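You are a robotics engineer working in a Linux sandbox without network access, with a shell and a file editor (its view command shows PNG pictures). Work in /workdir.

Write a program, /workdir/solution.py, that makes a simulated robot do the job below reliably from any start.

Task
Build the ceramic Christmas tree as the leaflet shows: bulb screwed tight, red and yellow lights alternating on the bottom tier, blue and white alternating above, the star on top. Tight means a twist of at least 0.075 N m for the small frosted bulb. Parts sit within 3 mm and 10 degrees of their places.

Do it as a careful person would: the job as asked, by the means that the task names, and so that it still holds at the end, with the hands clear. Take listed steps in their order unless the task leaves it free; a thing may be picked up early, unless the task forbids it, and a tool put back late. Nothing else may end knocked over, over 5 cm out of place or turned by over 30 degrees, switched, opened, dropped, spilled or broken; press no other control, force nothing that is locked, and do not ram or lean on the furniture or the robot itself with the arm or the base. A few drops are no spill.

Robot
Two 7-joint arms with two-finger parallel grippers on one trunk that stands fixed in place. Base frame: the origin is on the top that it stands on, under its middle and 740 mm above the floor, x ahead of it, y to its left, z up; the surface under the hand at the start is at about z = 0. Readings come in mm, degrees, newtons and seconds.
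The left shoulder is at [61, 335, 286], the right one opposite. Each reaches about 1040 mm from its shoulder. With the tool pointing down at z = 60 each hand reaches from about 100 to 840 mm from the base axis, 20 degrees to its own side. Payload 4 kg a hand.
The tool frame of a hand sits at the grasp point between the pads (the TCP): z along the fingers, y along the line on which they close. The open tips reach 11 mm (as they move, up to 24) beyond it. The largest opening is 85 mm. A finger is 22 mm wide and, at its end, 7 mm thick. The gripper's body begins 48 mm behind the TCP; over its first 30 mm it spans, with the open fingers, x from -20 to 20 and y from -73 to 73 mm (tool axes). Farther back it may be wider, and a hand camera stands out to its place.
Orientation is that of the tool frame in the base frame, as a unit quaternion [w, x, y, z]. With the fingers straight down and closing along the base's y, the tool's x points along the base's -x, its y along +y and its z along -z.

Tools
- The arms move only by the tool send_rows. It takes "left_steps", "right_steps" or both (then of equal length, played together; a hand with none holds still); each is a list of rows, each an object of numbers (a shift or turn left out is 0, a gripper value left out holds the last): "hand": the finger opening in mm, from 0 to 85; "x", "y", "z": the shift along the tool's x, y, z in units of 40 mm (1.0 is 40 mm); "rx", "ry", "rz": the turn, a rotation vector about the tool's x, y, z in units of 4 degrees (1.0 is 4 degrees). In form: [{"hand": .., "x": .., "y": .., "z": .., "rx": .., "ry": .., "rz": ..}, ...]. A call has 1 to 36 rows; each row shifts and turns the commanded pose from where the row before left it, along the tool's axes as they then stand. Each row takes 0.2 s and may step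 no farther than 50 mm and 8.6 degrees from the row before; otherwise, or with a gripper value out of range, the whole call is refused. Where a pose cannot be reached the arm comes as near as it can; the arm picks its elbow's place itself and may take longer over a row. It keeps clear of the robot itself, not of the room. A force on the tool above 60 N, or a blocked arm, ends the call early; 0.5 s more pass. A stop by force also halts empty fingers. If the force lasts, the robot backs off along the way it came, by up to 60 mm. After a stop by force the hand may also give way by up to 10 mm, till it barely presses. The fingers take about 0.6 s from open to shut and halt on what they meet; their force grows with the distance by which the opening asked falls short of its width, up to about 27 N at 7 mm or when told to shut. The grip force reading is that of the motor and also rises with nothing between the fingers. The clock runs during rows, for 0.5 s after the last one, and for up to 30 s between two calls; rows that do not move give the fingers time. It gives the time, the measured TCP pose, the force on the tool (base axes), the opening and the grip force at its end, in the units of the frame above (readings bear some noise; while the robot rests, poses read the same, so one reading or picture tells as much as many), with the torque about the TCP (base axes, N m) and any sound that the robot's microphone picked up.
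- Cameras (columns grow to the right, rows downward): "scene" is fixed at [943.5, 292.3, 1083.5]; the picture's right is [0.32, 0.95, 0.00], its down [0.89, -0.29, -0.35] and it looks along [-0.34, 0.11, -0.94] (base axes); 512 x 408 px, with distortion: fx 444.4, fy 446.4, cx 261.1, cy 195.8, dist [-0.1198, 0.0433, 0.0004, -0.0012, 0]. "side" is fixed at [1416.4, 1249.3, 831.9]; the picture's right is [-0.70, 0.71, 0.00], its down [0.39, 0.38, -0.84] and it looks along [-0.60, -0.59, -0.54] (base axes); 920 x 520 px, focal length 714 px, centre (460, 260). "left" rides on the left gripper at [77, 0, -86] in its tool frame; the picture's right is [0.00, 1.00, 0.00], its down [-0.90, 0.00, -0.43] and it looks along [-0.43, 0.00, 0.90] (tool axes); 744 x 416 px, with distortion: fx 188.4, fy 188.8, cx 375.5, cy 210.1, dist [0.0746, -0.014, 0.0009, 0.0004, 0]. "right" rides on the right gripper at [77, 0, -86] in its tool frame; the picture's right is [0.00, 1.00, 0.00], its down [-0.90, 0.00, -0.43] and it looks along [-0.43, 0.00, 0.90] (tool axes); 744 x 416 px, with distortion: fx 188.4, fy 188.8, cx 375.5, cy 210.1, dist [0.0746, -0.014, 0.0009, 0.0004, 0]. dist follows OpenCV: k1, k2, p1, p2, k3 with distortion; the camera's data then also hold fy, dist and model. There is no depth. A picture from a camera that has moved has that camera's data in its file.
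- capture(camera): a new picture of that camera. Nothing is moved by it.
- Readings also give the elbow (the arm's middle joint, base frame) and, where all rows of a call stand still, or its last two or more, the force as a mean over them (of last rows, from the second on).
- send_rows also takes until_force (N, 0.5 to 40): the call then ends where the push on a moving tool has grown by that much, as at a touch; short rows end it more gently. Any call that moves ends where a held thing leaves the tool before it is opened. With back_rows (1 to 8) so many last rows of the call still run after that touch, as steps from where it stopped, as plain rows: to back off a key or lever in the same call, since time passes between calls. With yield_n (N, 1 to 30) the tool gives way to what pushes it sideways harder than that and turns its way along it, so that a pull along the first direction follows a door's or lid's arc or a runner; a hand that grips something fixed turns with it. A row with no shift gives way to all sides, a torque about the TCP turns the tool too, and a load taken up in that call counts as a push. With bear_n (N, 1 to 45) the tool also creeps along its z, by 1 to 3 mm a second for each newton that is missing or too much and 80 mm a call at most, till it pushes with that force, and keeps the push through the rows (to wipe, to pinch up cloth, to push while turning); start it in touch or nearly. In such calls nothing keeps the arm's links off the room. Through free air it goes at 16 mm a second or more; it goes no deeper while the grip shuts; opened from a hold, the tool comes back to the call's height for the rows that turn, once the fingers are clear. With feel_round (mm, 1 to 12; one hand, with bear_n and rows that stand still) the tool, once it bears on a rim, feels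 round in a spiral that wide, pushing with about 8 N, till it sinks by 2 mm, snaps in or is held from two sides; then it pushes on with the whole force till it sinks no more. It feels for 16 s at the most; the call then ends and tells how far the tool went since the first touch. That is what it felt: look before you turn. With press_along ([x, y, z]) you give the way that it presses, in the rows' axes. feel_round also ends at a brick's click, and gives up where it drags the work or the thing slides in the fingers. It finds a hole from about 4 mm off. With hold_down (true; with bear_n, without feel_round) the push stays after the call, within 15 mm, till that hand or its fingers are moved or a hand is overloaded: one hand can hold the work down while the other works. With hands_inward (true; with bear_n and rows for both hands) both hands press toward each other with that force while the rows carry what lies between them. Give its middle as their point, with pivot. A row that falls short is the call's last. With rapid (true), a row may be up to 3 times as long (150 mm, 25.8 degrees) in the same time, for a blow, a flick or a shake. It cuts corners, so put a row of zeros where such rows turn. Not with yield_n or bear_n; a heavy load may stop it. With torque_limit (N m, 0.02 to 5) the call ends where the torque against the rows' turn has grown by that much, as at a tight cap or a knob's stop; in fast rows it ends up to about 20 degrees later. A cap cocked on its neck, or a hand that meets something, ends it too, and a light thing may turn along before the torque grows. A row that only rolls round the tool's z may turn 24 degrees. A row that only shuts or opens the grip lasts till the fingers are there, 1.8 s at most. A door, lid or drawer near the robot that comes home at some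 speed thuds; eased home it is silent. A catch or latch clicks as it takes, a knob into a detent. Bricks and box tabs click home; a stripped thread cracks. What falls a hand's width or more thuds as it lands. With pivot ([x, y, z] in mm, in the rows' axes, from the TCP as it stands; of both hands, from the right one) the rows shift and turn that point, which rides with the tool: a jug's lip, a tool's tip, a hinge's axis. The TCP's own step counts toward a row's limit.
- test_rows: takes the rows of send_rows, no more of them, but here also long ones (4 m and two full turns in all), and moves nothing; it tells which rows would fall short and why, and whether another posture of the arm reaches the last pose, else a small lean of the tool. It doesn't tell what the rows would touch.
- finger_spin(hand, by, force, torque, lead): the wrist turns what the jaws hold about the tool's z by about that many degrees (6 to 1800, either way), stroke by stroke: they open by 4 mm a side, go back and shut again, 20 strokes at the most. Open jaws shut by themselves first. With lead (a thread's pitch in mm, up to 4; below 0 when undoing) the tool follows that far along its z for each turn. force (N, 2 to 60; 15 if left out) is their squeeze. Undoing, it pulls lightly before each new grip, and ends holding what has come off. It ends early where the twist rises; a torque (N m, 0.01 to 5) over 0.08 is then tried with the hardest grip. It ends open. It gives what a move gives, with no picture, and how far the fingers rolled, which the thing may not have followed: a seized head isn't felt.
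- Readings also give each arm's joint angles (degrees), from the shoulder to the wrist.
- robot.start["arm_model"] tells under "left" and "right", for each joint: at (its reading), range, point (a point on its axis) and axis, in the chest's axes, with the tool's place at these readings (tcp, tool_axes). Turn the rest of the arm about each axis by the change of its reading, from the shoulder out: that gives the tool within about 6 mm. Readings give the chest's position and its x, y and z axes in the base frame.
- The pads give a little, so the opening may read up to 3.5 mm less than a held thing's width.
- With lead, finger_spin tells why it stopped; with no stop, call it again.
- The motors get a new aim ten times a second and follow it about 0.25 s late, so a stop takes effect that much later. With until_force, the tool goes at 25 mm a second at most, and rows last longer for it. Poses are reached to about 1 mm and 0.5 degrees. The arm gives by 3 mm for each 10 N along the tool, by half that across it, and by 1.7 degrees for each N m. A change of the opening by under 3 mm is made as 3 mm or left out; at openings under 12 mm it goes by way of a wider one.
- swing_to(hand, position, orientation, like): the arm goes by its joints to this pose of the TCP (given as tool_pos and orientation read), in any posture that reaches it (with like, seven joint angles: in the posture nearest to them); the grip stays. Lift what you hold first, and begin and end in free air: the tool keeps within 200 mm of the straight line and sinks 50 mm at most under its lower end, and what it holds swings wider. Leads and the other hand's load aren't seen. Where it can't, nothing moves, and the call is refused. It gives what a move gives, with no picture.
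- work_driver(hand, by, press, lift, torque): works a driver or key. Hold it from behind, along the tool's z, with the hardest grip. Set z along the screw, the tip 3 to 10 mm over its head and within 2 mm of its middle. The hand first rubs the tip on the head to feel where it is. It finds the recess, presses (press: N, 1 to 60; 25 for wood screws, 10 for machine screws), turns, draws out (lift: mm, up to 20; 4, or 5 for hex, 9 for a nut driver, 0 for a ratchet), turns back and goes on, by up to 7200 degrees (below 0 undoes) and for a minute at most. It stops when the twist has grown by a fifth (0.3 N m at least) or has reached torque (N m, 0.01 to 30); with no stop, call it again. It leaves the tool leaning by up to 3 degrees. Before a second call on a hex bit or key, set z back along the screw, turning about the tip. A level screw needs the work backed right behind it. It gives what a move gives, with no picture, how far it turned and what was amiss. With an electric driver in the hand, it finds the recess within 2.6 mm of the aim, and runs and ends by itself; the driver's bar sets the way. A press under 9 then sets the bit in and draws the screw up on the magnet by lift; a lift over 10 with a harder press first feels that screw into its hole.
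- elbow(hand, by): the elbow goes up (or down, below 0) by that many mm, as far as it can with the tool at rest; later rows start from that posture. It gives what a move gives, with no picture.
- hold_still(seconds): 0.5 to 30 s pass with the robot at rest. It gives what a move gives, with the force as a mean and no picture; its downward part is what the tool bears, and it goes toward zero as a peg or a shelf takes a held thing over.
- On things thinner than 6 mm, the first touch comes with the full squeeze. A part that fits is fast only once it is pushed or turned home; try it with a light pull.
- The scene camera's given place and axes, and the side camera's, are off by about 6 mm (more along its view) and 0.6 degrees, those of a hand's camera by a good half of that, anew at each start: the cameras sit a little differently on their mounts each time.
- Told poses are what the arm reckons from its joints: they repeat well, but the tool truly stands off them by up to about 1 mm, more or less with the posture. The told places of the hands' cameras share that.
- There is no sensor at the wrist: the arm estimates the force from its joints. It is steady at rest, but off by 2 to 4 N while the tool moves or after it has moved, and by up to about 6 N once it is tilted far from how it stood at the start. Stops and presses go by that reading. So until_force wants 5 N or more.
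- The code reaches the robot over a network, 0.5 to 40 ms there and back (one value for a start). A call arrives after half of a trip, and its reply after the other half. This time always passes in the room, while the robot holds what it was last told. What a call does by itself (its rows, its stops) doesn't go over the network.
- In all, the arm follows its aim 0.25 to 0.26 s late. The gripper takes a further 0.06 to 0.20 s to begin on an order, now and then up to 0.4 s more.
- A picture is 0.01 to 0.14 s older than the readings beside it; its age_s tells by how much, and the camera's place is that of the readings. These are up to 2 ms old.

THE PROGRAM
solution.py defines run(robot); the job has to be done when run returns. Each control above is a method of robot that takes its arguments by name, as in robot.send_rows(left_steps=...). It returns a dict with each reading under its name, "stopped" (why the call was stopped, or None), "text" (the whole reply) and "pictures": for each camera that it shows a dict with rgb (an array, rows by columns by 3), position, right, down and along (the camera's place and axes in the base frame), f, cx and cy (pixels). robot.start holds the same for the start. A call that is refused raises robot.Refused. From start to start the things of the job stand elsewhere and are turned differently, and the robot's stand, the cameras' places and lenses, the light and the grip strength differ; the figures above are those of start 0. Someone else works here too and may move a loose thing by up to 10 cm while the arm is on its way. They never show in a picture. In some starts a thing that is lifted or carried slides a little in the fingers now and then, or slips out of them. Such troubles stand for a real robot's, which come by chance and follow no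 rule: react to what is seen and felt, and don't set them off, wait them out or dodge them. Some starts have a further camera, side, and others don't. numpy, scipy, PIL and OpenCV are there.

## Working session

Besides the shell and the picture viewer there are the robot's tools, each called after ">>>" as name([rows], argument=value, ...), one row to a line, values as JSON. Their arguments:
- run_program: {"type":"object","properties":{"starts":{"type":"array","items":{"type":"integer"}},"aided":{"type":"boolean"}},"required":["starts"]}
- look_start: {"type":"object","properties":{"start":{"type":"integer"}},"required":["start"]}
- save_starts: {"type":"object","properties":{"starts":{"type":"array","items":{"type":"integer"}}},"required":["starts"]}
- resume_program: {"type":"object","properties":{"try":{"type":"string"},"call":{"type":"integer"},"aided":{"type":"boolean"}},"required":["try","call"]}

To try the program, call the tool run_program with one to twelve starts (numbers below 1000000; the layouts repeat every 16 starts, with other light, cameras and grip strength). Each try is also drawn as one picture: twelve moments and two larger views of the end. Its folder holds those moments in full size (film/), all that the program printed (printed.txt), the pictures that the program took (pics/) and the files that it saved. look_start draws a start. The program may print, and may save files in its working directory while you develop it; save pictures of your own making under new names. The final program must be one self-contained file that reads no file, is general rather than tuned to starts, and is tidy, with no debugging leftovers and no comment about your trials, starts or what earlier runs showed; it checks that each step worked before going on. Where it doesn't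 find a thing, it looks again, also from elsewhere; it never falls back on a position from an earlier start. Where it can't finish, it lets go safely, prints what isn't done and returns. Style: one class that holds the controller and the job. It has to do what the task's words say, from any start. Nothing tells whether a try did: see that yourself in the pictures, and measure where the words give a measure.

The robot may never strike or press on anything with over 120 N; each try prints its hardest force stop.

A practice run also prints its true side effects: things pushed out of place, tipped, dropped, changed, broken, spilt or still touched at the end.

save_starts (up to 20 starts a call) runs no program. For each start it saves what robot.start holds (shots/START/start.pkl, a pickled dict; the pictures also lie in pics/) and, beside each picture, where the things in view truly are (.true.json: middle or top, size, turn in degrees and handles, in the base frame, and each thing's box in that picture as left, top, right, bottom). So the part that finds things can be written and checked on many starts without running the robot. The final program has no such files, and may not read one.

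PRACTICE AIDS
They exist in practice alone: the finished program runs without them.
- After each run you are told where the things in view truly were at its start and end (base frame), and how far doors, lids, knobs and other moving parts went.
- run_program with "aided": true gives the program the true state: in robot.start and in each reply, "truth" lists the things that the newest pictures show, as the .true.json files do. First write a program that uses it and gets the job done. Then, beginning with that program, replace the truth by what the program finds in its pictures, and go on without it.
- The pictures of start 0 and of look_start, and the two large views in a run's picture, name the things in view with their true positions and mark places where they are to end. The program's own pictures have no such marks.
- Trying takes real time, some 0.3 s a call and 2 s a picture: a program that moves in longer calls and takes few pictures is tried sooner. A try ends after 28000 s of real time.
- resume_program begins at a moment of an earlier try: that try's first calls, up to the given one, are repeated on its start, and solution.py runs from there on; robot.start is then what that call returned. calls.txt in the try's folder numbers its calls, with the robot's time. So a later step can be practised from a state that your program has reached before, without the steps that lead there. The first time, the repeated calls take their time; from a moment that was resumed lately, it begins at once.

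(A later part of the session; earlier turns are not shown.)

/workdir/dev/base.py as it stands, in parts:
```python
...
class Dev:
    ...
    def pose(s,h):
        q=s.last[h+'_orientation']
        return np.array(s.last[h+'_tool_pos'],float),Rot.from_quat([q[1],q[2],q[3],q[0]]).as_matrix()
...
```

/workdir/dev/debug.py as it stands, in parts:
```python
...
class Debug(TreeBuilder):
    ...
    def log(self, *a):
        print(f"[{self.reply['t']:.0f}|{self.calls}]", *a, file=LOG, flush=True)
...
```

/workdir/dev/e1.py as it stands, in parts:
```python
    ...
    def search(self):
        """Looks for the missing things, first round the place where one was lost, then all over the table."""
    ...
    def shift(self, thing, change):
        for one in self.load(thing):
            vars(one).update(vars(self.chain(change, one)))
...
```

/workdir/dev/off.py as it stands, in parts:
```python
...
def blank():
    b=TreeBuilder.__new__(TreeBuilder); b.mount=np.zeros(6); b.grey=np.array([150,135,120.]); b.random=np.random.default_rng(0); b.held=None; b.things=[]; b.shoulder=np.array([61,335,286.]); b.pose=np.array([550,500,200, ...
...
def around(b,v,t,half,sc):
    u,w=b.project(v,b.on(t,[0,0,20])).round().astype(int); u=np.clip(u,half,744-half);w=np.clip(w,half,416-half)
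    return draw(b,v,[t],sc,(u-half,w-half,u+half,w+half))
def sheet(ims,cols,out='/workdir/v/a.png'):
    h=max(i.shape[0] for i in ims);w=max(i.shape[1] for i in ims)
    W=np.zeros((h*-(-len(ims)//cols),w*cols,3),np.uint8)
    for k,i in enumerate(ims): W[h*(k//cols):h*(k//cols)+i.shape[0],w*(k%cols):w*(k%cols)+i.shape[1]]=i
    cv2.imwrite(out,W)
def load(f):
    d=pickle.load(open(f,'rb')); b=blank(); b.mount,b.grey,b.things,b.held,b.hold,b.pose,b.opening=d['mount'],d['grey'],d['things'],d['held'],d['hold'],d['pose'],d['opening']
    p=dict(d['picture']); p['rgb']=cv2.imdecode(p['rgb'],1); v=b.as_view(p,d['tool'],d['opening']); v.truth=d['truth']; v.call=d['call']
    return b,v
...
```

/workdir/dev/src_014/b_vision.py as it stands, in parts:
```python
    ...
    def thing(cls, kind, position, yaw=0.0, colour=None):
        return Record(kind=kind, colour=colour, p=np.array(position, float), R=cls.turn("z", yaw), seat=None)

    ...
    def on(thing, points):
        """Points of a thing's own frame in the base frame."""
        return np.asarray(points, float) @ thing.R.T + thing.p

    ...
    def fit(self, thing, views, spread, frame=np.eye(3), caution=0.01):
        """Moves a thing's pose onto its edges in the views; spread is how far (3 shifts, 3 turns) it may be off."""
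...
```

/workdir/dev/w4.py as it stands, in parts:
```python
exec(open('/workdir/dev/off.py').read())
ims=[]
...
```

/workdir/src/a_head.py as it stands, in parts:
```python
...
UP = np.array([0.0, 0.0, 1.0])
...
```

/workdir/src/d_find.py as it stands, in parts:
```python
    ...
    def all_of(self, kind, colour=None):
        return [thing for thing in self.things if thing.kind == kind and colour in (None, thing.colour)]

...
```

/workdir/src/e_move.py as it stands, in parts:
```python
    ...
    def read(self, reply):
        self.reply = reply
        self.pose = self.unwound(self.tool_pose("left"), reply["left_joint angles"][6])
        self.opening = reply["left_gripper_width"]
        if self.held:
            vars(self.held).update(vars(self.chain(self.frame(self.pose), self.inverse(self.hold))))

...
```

```bash
cd /workdir && echo == 1; awk -F'[][|]' '$2>=560 && $2<=700' runs/018_start1/log.txt | cut -c1-165; echo == 7;  awk -F'[][|]' '$2>=425 && $2<=480' runs/018_start7/log.txt | cut -c1-165; echo == 9; grep -B10 -A4 "peg isn't where" runs/018_start9/log.txt | cut -c1-165
```

```text
== 1
[560|336]   v71 held bluepeg seen 0.99/2.1 d [ 0.2 -0.2  0.3] [ 0.1  0.3 -0. ] err [-0.  -0.7 -0.5] truetilt 0 w 12.1
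[560|336]   v71 refit medium seen 0.88/2.3 d [-1.9 -1.6 -5.2] [ 0.   0.  -0.8] err [-1.2 -1.2 -2.4] truetilt 0
[560|336]   insert medium [560. 519. 127. -89.   0.   1.] j [ -2.  41.  34.  81. -24.  65. -52.]
[565|338]     poke at [0.8 0.4 2.1] True
[568|341]   v72 refit bluepeg seen 1.00/2.7 d [ 0.1 -1.1  0. ] [0. 0. 0.] err [-0.9 -2.2 -2.4] truetilt 0
[568|341] PICK bluepeg [719.4 432.7   0. ]  pose [719. 429.  41. -90.   0. -24.] cost 2.6 open 24.4
[573|345]   v73 refit bluepeg seen 1.00/2.4 d [-0.7  0.6  0. ] [0. 0. 0.] err [-0.3  0.3  0. ] truetilt 0
[585|352]   v74 held bluepeg seen 0.87/1.3 d [-6.9  0.3 -3.5] [ -0.1 -23.7   0. ] err [-0.3  0.3 -0.9] truetilt 0 w 12.1
[585|352]   v74 refit medium seen 0.82/1.7 d [ 0.4 -0.8  3.5] [0.  0.  1.5] err [-0.8 -1.9  1. ] truetilt 0
[595|359]   v75 held bluepeg seen 0.97/1.8 d [-0.2  0.  -0.4] [-0.  -0.4  0. ] err [ 0.2 -0.6 -1.2] truetilt 24 w 12.1
[595|359]   v75 refit medium seen 0.73/1.9 d [ 0.4  1.1 -1.6] [ 0.   0.  -0.6] err [-0.4 -0.9 -0.6] truetilt 0
[595|359]   insert medium [ 510.  427.  127. -133.    0.  -48.] j [  24.   28.   13.  133.  101.   35. -156.]
[599|361]     poke at [-0.2 -0.6  9.8] True
[599|362]   v76 held bluepeg seen 0.95/1.6 d [-0.2 -0.1 -0.3] [-0.1 -0.8 -0. ] err [-0.  -0.4 -0.8] truetilt 24 w 12.1
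[599|362]   v76 refit medium seen 0.78/2.1 d [0.1 0.1 0.9] [ 0.   0.  -0.4] err [-0.3 -0.8  0.3] truetilt 0
[603|365]     poke at [-0.2  0.1 11.2] True
[603|366]   v77 held bluepeg seen 0.96/1.6 d [-0.2 -0.  -0.3] [ 0.  -1.6  0. ] err [-0.9 -0.2  1.6] truetilt 25 w 12.1
[603|366]   v77 refit medium seen 0.73/2.1 d [0.2 0.5 0.5] [ 0.   0.  -0.1] err [-0.2 -0.3  0.8] truetilt 0
[607|369]     poke at [ 1.7 -0.   6.4] True
[610|370]     poke at [1.1 0.4 5.6] True
[610|371]   v78 held bluepeg seen 0.86/1.3 d [ 0.7 -0.   1.3] [-0.1  3.4 -0. ] err [ 0.4 -0.2  1. ] truetilt 27 w 12.1
[610|371]   v78 refit medium seen 0.76/2.0 d [-1.3 -1.2 -0.3] [0.  0.  2.9] err [ 0.5 -0.5  0.6] truetilt 0
[614|374]     poke at [1.2 1.6 9.9] True
[614|375]   v79 held bluepeg seen 0.94/1.5 d [ 0.5 -0.1  1. ] [-0.   3.4  0. ] err [-0.5 -0.6  5.2] truetilt 23 w 12.1
[614|375]   v79 refit medium seen 0.73/2.0 d [-1.  -0.6 -0.4] [0.  0.  2.6] err [ 0.5 -0.1  0.2] truetilt 0
[617|378]     poke at [-1.3  0.7 16.5] True
[617|379]   v80 held bluepeg seen 0.94/1.5 d [0.1 0.1 0.4] [0.  1.2 0. ] err [-0.5 -1.   5.4] truetilt 20 w 12.1
[617|379]   v80 refit medium seen 0.68/1.8 d [-0.2 -0.  -0.5] [0.  0.  0.6] err [ 0.3 -0.1 -0.3] truetilt 0
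[621|382]     poke at [-1.7 -1.5 12.5] True
[621|383]   v81 held bluepeg seen 0.93/1.4 d [ 0.2 -0.2  0.4] [0.2 1.3 0. ] err [ 0.1 -0.4  2.1] truetilt 18 w 12.1
[621|383]   v81 refit medium seen 0.69/1.8 d [-0.1 -0.2 -0.2] [ 0.   0.  -0.1] err [ 0.2 -0.3 -0.5] truetilt 0
[625|386]     poke at [ 0.7 -1.4 11.6] True
[625|387]   v82 held bluepeg seen 0.94/1.5 d [ 0.1 -0.   0. ] [ 0.1  0.5 -0. ] err [0.3 0.2 0.1] truetilt 17 w 12.1
[625|387]   v82 refit medium seen 0.65/1.8 d [0.1 0.1 0.4] [ 0.   0.  -0.1] err [ 0.4 -0.2 -0. ] truetilt 0
[629|390]     poke at [ 3.  -0.4 11.5] True
[629|391]   v83 held bluepeg seen 0.93/1.4 d [-0.2  0.   0.1] [-0.  -0.4 -0. ] err [-0.2 -0.4  0.2] truetilt 17 w 12.1
[629|391]   v83 refit medium seen 0.65/1.8 d [-0.1 -0.1  0.4] [0.  0.  0.1] err [ 0.2 -0.3  0.3] truetilt 0
[633|394]     poke at [ 2.6  2.5 11.1] True
[633|395]   v84 held bluepeg seen 0.96/1.6 d [-0.  -0.1 -0.1] [0.1 0.1 0. ] err [0.  0.2 0.4] truetilt 17 w 12.1
[633|395]   v84 refit medium seen 0.68/1.8 d [-0.1  0.3  0.4] [0.  0.  0.1] err [0.1 0.1 0.7] truetilt 0
[637|398]     poke at [-0.2  2.7 11.2] True
[637|399]   v85 held bluepeg seen 0.92/1.5 d [ 0.  -0.   0.4] [0.1 0.1 0. ] err [ 0.2 -0.3  0.6] truetilt 17 w 12.1
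[637|399]   v85 refit medium seen 0.67/1.8 d [-0.   0.2  0.5] [ 0.   0.  -0.2] err [0.1 0.2 1.2] truetilt 0
[640|402]     poke at [-2.1  1.1 11.1] True
[640|403]   v86 held bluepeg seen 0.93/1.6 d [ 0.2 -0.3  0.6] [ 0.   0.2 -0. ] err [0.1 0.6 1. ] truetilt 17 w 12.1
[640|403]   v86 refit medium seen 0.64/1.8 d [ 0.5  0.  -0.4] [ 0.   0.  -0.4] err [0.6 0.3 0.8] truetilt 0
[645|406]     poke at [-4.  -0.4  8.8] True
[645|407]   v87 held bluepeg seen 0.88/1.3 d [ 0.3 -0.4  0.1] [ 0.1 -0.1 -0. ] err [0.6 0.5 1.8] truetilt 17 w 12.1
[645|407]   v87 refit medium seen 0.65/1.5 d [-0.  -0.7 -0.6] [0.  0.  0.7] err [ 1.6 -0.4 -2.7] truetilt 5
[651|410]     poke at [-4.5 -2.2 -3.3] False
[653|413]   v88 refit bluepeg seen 0.66/1.3 d [-12.9   3.8   0. ] [ 0.  0. -0.] err [-13.4  15.  100.3] truetilt 90
[653|413] TROUBLE the peg sits askew [ 494.9  414.5  166.9 -127.4    0.3  -40.4] j [  19.   23.    7.  127.   74.   35. -130.]
[655|414] PICK bluepeg [492.6 429.   88.3]  pose [ 493.  429.  129. -127.    0.   -0.] cost 0.0 open 24.4
[658|417]   v89 refit bluepeg seen 0.27/0.5 d [0. 0. 0.] [ 0.  0. -0.] err [-13.4  15.  100.3] truetilt 90
[658|417] TROUBLE the peg isn't where it was [ 492.6  429.6  183.9 -127.4    0.2    0.2] j [-31.  28. -26.  97.  14.  58. -52.]
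[664|424] STOCK 3 missing [] cpu 1 ['bluepeg [596.3 537.8   6.2] 0.63']
[664|424] PICK bluepeg [694.7 860.7   0. ]  pose [ 692.  855.   40. -120.    0.  -32.] cost 2.3 open 24.4
[672|428]   v93 refit bluepeg seen 1.00/2.5 d [-0.3 -0.6  0. ] [0. 0. 0.] err [-0.6  0.1  0. ] truetilt 0
[685|436]   v94 held bluepeg seen 0.65/1.0 d [-0.2 -0.3  1.3] [ 0.  -1.6 -0. ] err [ 0.7  0.9 -1.5] truetilt 1 w 12.4
[685|436]   v94 refit medium seen 0.33/0.6 d [0. 0. 0.] [0. 0. 0.] err [-0.4 -1.4  0.3] truetilt 0
[685|436] TROUBLE the medium isn't where it was [ 500.4  420.1  149.7 -127.9    0.1  -31.9] j [  10.   23.    4.  123.   59.   30. -110.]
[694|446] STOCK 3 missing [] cpu 2 []
== 7
[426|226]   v46 held redpeg seen 0.86/1.5 d [ 0.1 -0.3  0.8] [-0.2  0.  -0. ] err [ 1.5 -0.8 -0.2] truetilt 1 w 12.5
[426|226]   v46 refit tray seen 1.00/3.0 d [ 0.2 -0.3  0. ] [0. 0. 0.] 
[426|226]   insert tray [645. 773.  46. -15.  -0.  32.] j [ -55.   63.  -16.   56.  -20.   48. -104.]
[429|228]     poke at [ 0.2 -0.4  2.6] False
[432|231]   v47 refit redpeg seen 0.82/2.0 d [ 2.6 -0.6 -0. ] [ 0.  0. -0.] err [ 3.  -1.2 -1. ] truetilt 0
[432|231] PICK redpeg [664.  767.8  10. ]  pose [660. 768.  51.  -0.   0.  24.] cost 3.5 open 24.4
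[434|233]   v48 refit redpeg seen 0.93/2.2 d [1.2 1.3 0. ] [0. 0. 0.] err [ 4.2  0.1 -1. ] truetilt 0
[447|241]   v49 held redpeg seen 0.93/1.4 d [-0.8  0.2  1.1] [ 0.2 -2.8  0. ] err [-4.7 -1.5 -1.4] truetilt 0 w 11.9
[447|241]   v49 refit large seen 0.71/1.7 d [ 0.   0.6 -0.3] [ 0.   0.  -0.5] err [-0.3 -0.8 -0.1] truetilt 0
[447|241]   insert large [ 419.  400.   84. -166.    1.   21.] j [-35.  47. -39.  93.  22.  74. -25.]
[451|243]     poke at [ 0.1 -0.2  8.8] True
[451|244]   v50 held redpeg seen 0.91/1.4 d [-9.6 -0.   7.4] [  0.3 -28.   -0.1] err [-7.1 -2.9 -7.4] truetilt 3 w 11.9
[451|244]   v50 refit large seen 0.66/1.5 d [ 0.1 -0.1 -0.2] [ 0.  0. -0.] err [-0.2 -0.9 -0.2] truetilt 0
[456|247]     poke at [0.9 0.5 4.3] True
[458|248]     poke at [0.  0.4 4.1] True
[461|251]   v51 refit redpeg seen 0.93/1.7 d [  0.5 -10.9   0. ] [0. 0. 0.] err [14.6  4.3 54.3] truetilt 90
[461|251] TROUBLE the peg sits askew [ 406.5  397.2  131.8 -165.7    0.9   -6.8] j [-44.  23. -42. 124.  28.  34. -31.]
[462|252] PICK redpeg [417.6 388.3  42.3]  pose [ 418.  388.   83. -150.    0.   -0.] cost 1.4 open 24.4
[466|256]   v52 refit redpeg seen 0.75/1.4 d [3.9 1.1 0. ] [0. 0. 0.] err [18.5  5.4 54.3] truetilt 90
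[472|260] TROUBLE the peg didn't come between the fingers [ 422.2  389.7   82.3 -150.7   -0.1   -0.5] j [-34.  33. -34. 119.  31.  37. -51.]
[478|268] STOCK 3 missing [] cpu 1 ['redpeg [388.8 369.5   6.2] 0.91']
[478|268] TROUBLE the peg offers no grip [ 416.7  281.1  163.1 -120.8   -0.    -8.3] j [-12.  20. -33. 117.  26.  48. -97.]
== 9
[636|381]   v90 refit whitepeg seen 1.00/3.9 d [1.5 1.  0. ] [ 0.  0. -0.] err [ 0.9  0.9 -1.3] truetilt 0
[636|381] PICK bluepeg [404.4 396.2   0. ]  pose [404. 394.  40.  90.   0.  14.] cost 2.8 open 24.4
[642|385]   v91 refit bluepeg seen 0.98/1.9 d [0.8 1.1 0. ] [0. 0. 0.] err [0.1 1.3 0. ] truetilt 0
[653|393]   v92 held bluepeg seen 0.78/1.1 d [-6.   0.2  6.7] [ -0.1 -27.3   0. ] err [ 1.1  2.8 -7.4] truetilt 1 w 12.0
[653|393]   v92 refit medium seen 0.75/1.9 d [-0.5  0.3  1.9] [0.  0.  0.8] err [-0.5  0.3  0.6] truetilt 0
[660|398]   v93 held bluepeg seen 0.94/1.8 d [-0.4 -0.1 -0.1] [ 0.1 -0.8  0. ] err [ 0.7 -0.1 -7.5] truetilt 27 w 12.0
[660|398]   v93 refit medium seen 0.94/2.4 d [ 0.2 -0.1 -0.1] [ 0.  0. -0.] err [-0.3  0.2  0.5] truetilt 0
[660|398]   insert medium [ 609.  469.  133. -165.    0.  -14.] j [-8. 34. 10. 90. -8. 43.  6.]
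[665|400]     poke at [0.1 0.2 1.8] True
[667|403]   v94 refit bluepeg seen 0.37/0.6 d [0. 0. 0.] [0. 0. 0.] err [116.5  62.7 100.5] truetilt 90
[667|403] TROUBLE the peg isn't where it was [ 609.1  468.9  179.  -164.4    0.2  -14.1] j [-8. 32. 10. 90. -8. 45.  5.]
[672|410] STOCK 3 missing [] cpu 1 ['bluepeg [520.8 401.7   6.2] 1.00']
[672|410] PICK bluepeg [707.4 753.1   0. ]  pose [704. 753.  41. 180.   0. -24.] cost 2.6 open 24.4
[678|413]   v98 refit bluepeg seen 1.00/2.5 d [-1.2 -0.   0. ] [0. 0. 0.] err [0.2 0.1 0. ] truetilt 0
[690|421]   v99 held bluepeg seen 0.81/1.1 d [ 0.5 -0.1  0.3] [ 0.1  1.4 -0. ] err [ 0.3 -0.3 -0.3] truetilt 0 w 12.4
```

```bash
cd /workdir && export OMP_NUM_THREADS=1 && cat > dev/w5.py <<'E'
exec(open('/workdir/dev/off.py').read())
ims=[]
for a in sys.argv[1:]:
    r,s,n,kind=a.split(':')
    b,v=load(f'runs/{r}_start{s}/v{int(n):03d}.pkl')
    ts=[t for t in b.things if t.kind==kind or t.colour==kind]
    t=b.held if kind=='held' else min(ts,key=lambda t:np.linalg.norm(t.p[:2]-(v.tool.p[:2] if v.tool.p[2]<160 or kind!='white' else v.eye[:2])))
    half=int(np.clip(9000/np.linalg.norm(t.p-v.eye),30,75))
    im=cv2.resize(around(b,v,t,half,5),(400,400),interpolation=cv2.INTER_AREA); cv2.putText(im,a,(5,15),0,.5,(0,255,255)); ims.append(im)
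sheet(ims,4)
E
python3 dev/w5.py 018:3:20:bulb 018:4:20:bulb 018:13:17:bulb 018:12:17:bulb 018:8:87:white 018:8:95:white 018:7:50:held 018:7:51:red
```

```text
(no output)
```

View /workdir/v/a.png

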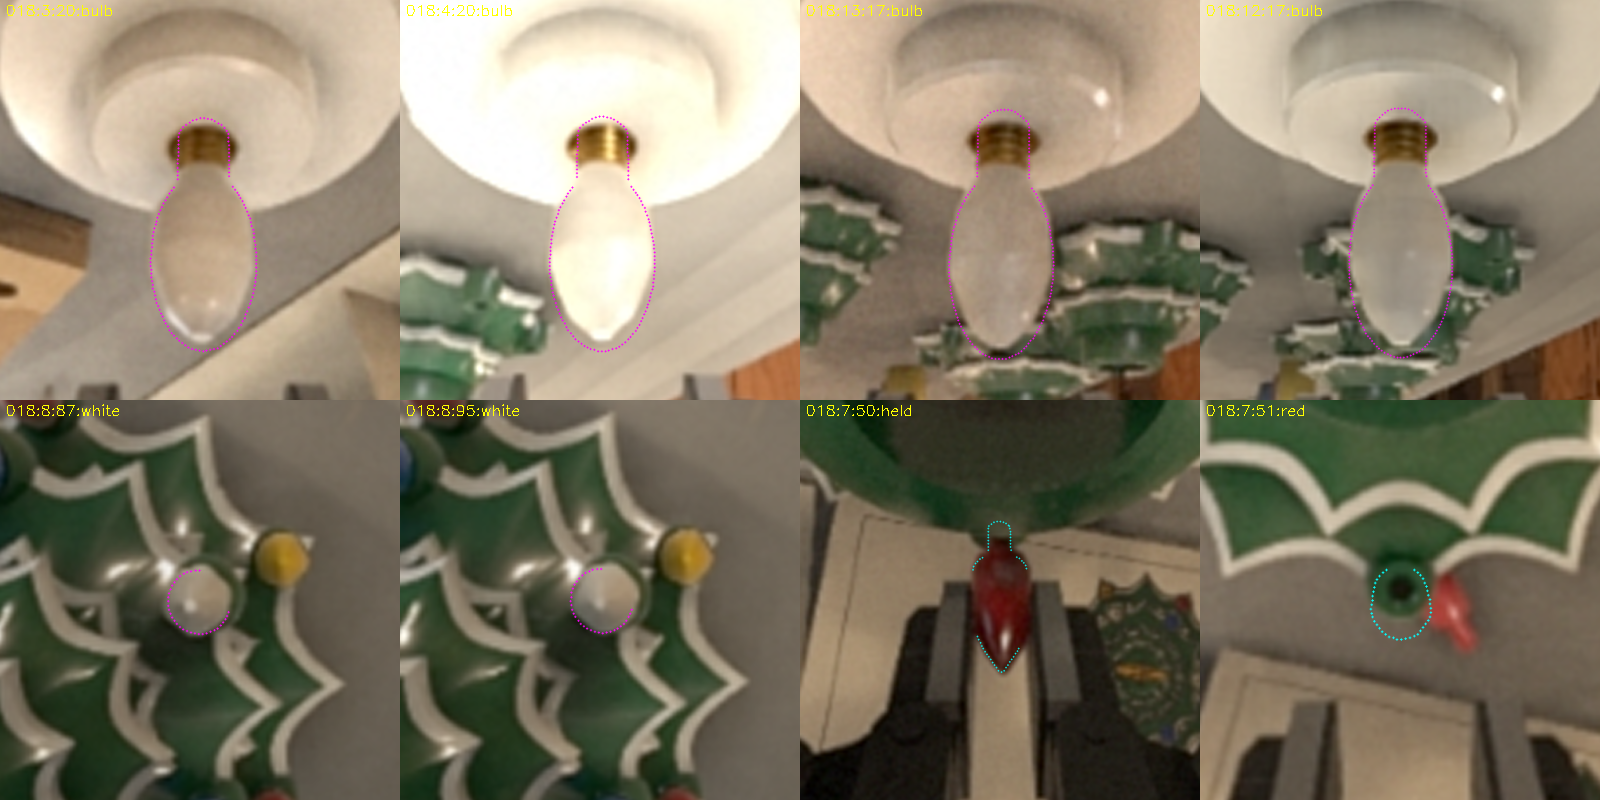

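```bash
cd /workdir && export OMP_NUM_THREADS=1 && cat > dev/w6.py <<'E'
exec(open('/workdir/dev/off.py').read())
b=blank()
for r in sys.argv[1:]:
  for dd in sorted(glob.glob(f'runs/{r}_start*')):
    prev=False; n=0
    for f in sorted(glob.glob(dd+'/v*.pkl')):
        d=pickle.load(open(f,'rb')); h=d['held']
        if h is not None and not prev:
            mid={"peg":18,"large":30.5,"medium":29,"top":31}.get(h.kind)
            name=h.colour+' peg' if h.colour else h.kind
            T=[t for t in d['truth'] if name in t['name']]
            if mid and T:
                n+=1
                c=b.on(h,mid*UP); t=min(T,key=lambda t:np.linalg.norm(c-t['centre']))
                e=(t['centre']-c)@d['tool'].R; tl=np.degrees(np.arccos(np.clip(h.R[2,2],-1,1)))
                if np.abs(e).max()>1.9 or abs(tl-t['tilt'])>2.5: print(f[5:],name,'shift(tool)',e.round(1),'tilt',round(tl),t['tilt'],'hand tilt',round(d['pose'][5]),'w',d['opening'])
        prev=h is not None
    print(dd,n)
print(t)
E
python3 dev/w6.py 014 018 | grep -v "^runs.* 0$"
```

```text
runs/014_start1 16
014_start11/v046.pkl yellow peg shift(tool) [-97.4  -7.1  60.5] tilt 98 90 hand tilt -58 w 24.0
runs/014_start11 19
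014_start13/v051.pkl white peg shift(tool) [ 2.1 -0.1 -0.9] tilt 0 0 hand tilt 14 w 12.5
runs/014_start13 12
runs/014_start15 15
runs/014_start2 15
014_start4/v055.pkl large shift(tool) [ 1.4 -0.3  5. ] tilt 0 0 hand tilt 0 w 52.1
014_start4/v078.pkl medium shift(tool) [-1.  -0.1  2.4] tilt 0 0 hand tilt 0 w 38.9
014_start4/v087.pkl white peg shift(tool) [ 3.1 -0.4 -1.6] tilt 0 1 hand tilt 14 w 12.5
014_start4/v097.pkl blue peg shift(tool) [ 2.3 -0.5 -1.1] tilt 0 0 hand tilt 32 w 12.5
runs/014_start4 17
runs/014_start6 18
018_start1/v053.pkl red peg shift(tool) [ 2.2  0.4 -2. ] tilt 0 1 hand tilt 14 w 12.1
runs/018_start1 16
018_start10/v059.pkl white peg shift(tool) [ 2.  -0.  -1.1] tilt 0 0 hand tilt 14 w 11.9
018_start10/v073.pkl top shift(tool) [ 0.8 -0.3  3.4] tilt 0 0 hand tilt 0 w 18.2
runs/018_start10 16
018_start12/v024.pkl yellow peg shift(tool) [ 2.1  0.7 -0.8] tilt 0 0 hand tilt 0 w 12.3
018_start12/v039.pkl red peg shift(tool) [ 3.1  0.  -1. ] tilt 0 1 hand tilt 32 w 12.3
018_start12/v062.pkl white peg shift(tool) [ 2.   0.7 -0.8] tilt 0 0 hand tilt 14 w 12.3
runs/018_start12 15
runs/018_start13 3
018_start14/v033.pkl yellow peg shift(tool) [ 2.  -0.  -0.4] tilt 0 0 hand tilt 14 w 12.4
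018_start14/v056.pkl white peg shift(tool) [ 3.  -0.2 -1.3] tilt 0 0 hand tilt 14 w 12.0
runs/018_start14 16
018_start3/v054.pkl red peg shift(tool) [ 2.  -0.9  0.2] tilt 0 0 hand tilt 0 w 12.4
018_start3/v060.pkl red peg shift(tool) [ 0.9 -0.1 -2. ] tilt 90 90 hand tilt 25 w 12.4
018_start3/v072.pkl white peg shift(tool) [ 3.1 -0.5 -0.8] tilt 0 0 hand tilt 14 w 12.4
018_start3/v084.pkl blue peg shift(tool) [ 2.6 -0.3 -0.4] tilt 0 0 hand tilt 0 w 12.4
runs/018_start3 17
018_start7/v049.pkl red peg shift(tool) [ 3.9  0.  -2.6] tilt 0 0 hand tilt 24 w 11.9
runs/018_start7 9
runs/018_start8 19
018_start9/v077.pkl medium shift(tool) [-1.1 -0.7  3.1] tilt 0 0 hand tilt 0 w 39.6
018_start9/v092.pkl blue peg shift(tool) [ 3.6  0.5 -1.3] tilt 0 1 hand tilt 14 w 12.0
runs/018_start9 17
{'name': 'blue peg light', 'centre': [686.0, 536.0, 131.0], 'size': [13.0, 12.0, 36.0], 'yaw': 52.0, 'tilt': 2, 'foot_top_z': [113.0, 149.0]}
```

```bash
cd /workdir && export OMP_NUM_THREADS=1 && cat > dev/w7.py <<'E'
exec(open('/workdir/dev/off.py').read())
import re
# collect pre-grasp views of standing pegs
out=[]
for dd in sorted(glob.glob('runs/014_start*')+glob.glob('runs/018_start*')):
    L=open(dd+'/log.txt').read().split('\n')
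    for i,l in enumerate(L):
        if 'PICK' in l and 'peg' in l and 'lying' not in l:
            m=re.search(r'v(\d+) refit (\w+)peg seen (\S+?)/',' '.join(L[i+1:i+3]))
            if not m or float(m[3])<.8: continue
            b,v=load(f'{dd}/v{int(m[1]):03d}.pkl')
            t=min(b.all_of('peg',m[2]),key=lambda t:np.linalg.norm(t.p[:2]-v.tool.p[:2]))
            if abs(t.p[2])>1: continue
            T=min([q for q in v.truth if m[2] in q['name']],key=lambda q:np.linalg.norm(t.p[:2]-q['centre'][:2]))
            c=np.array(T['centre']); prior=t.p.copy()
            g=b.thing('peg',t.p,0,t.colour); b.fit(g,[v],(2,2,0,0,0,0))
            s=c-v.eye; u=s*(1,1,0)/np.hypot(*s[:2]); ang=np.degrees(np.arctan2(np.hypot(*s[:2]),-s[2]))
            out.append((dd,int(m[1]),m[2],ang,(g.p-c)@u,(prior-c)@u,(g.p-c)@np.cross(UP,u),b.pose[5],b.pose[3]))
pickle.dump(out,open('/tmp/pre.pkl','wb'))
for col in ('red','yellow','blue','white'):
    for lo,hi in ((0,8),(8,20),(20,35),(35,48),(48,70)):
        A=np.array([o[3:7] for o in out if o[2]==col and lo<=o[3]<hi])
        if len(A): print(col,lo,hi,len(A),'ang %.0f'%A[:,0].mean(),'fit %.2f+-%.2f'%(A[:,1].mean(),A[:,1].std()),'prior %.2f+-%.2f'%(A[:,2].mean(),A[:,2].std()),'side %.2f+-%.2f'%(A[:,3].mean(),A[:,3].std()))
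E
python3 dev/w7.py
```

```text
red 8 20 14 ang 14 fit 0.23+-0.55 prior -0.07+-0.64 side -0.16+-0.33
red 20 35 28 ang 25 fit 1.34+-3.55 prior 0.72+-3.88 side 0.00+-0.43
red 35 48 2 ang 44 fit 1.61+-0.21 prior 0.06+-0.65 side 0.04+-0.03
yellow 8 20 13 ang 14 fit 0.32+-0.54 prior 0.03+-0.62 side 0.14+-0.48
yellow 20 35 32 ang 26 fit 0.67+-0.50 prior 0.12+-0.46 side 0.04+-0.52
yellow 35 48 1 ang 41 fit 1.16+-0.00 prior -0.30+-0.00 side -0.59+-0.00
blue 0 8 2 ang 4 fit 0.16+-0.13 prior -0.31+-0.00 side -0.40+-0.08
blue 8 20 23 ang 12 fit 0.32+-0.45 prior 0.10+-0.65 side -0.51+-0.43
blue 20 35 8 ang 28 fit 1.11+-0.30 prior 0.31+-0.38 side 0.10+-0.37
blue 35 48 5 ang 42 fit 1.59+-0.47 prior 0.22+-0.55 side 0.61+-0.36
white 8 20 24 ang 12 fit 0.26+-0.35 prior -0.20+-0.47 side -0.12+-0.41
white 20 35 17 ang 30 fit 1.07+-0.69 prior 0.29+-0.50 side -0.07+-0.60
```

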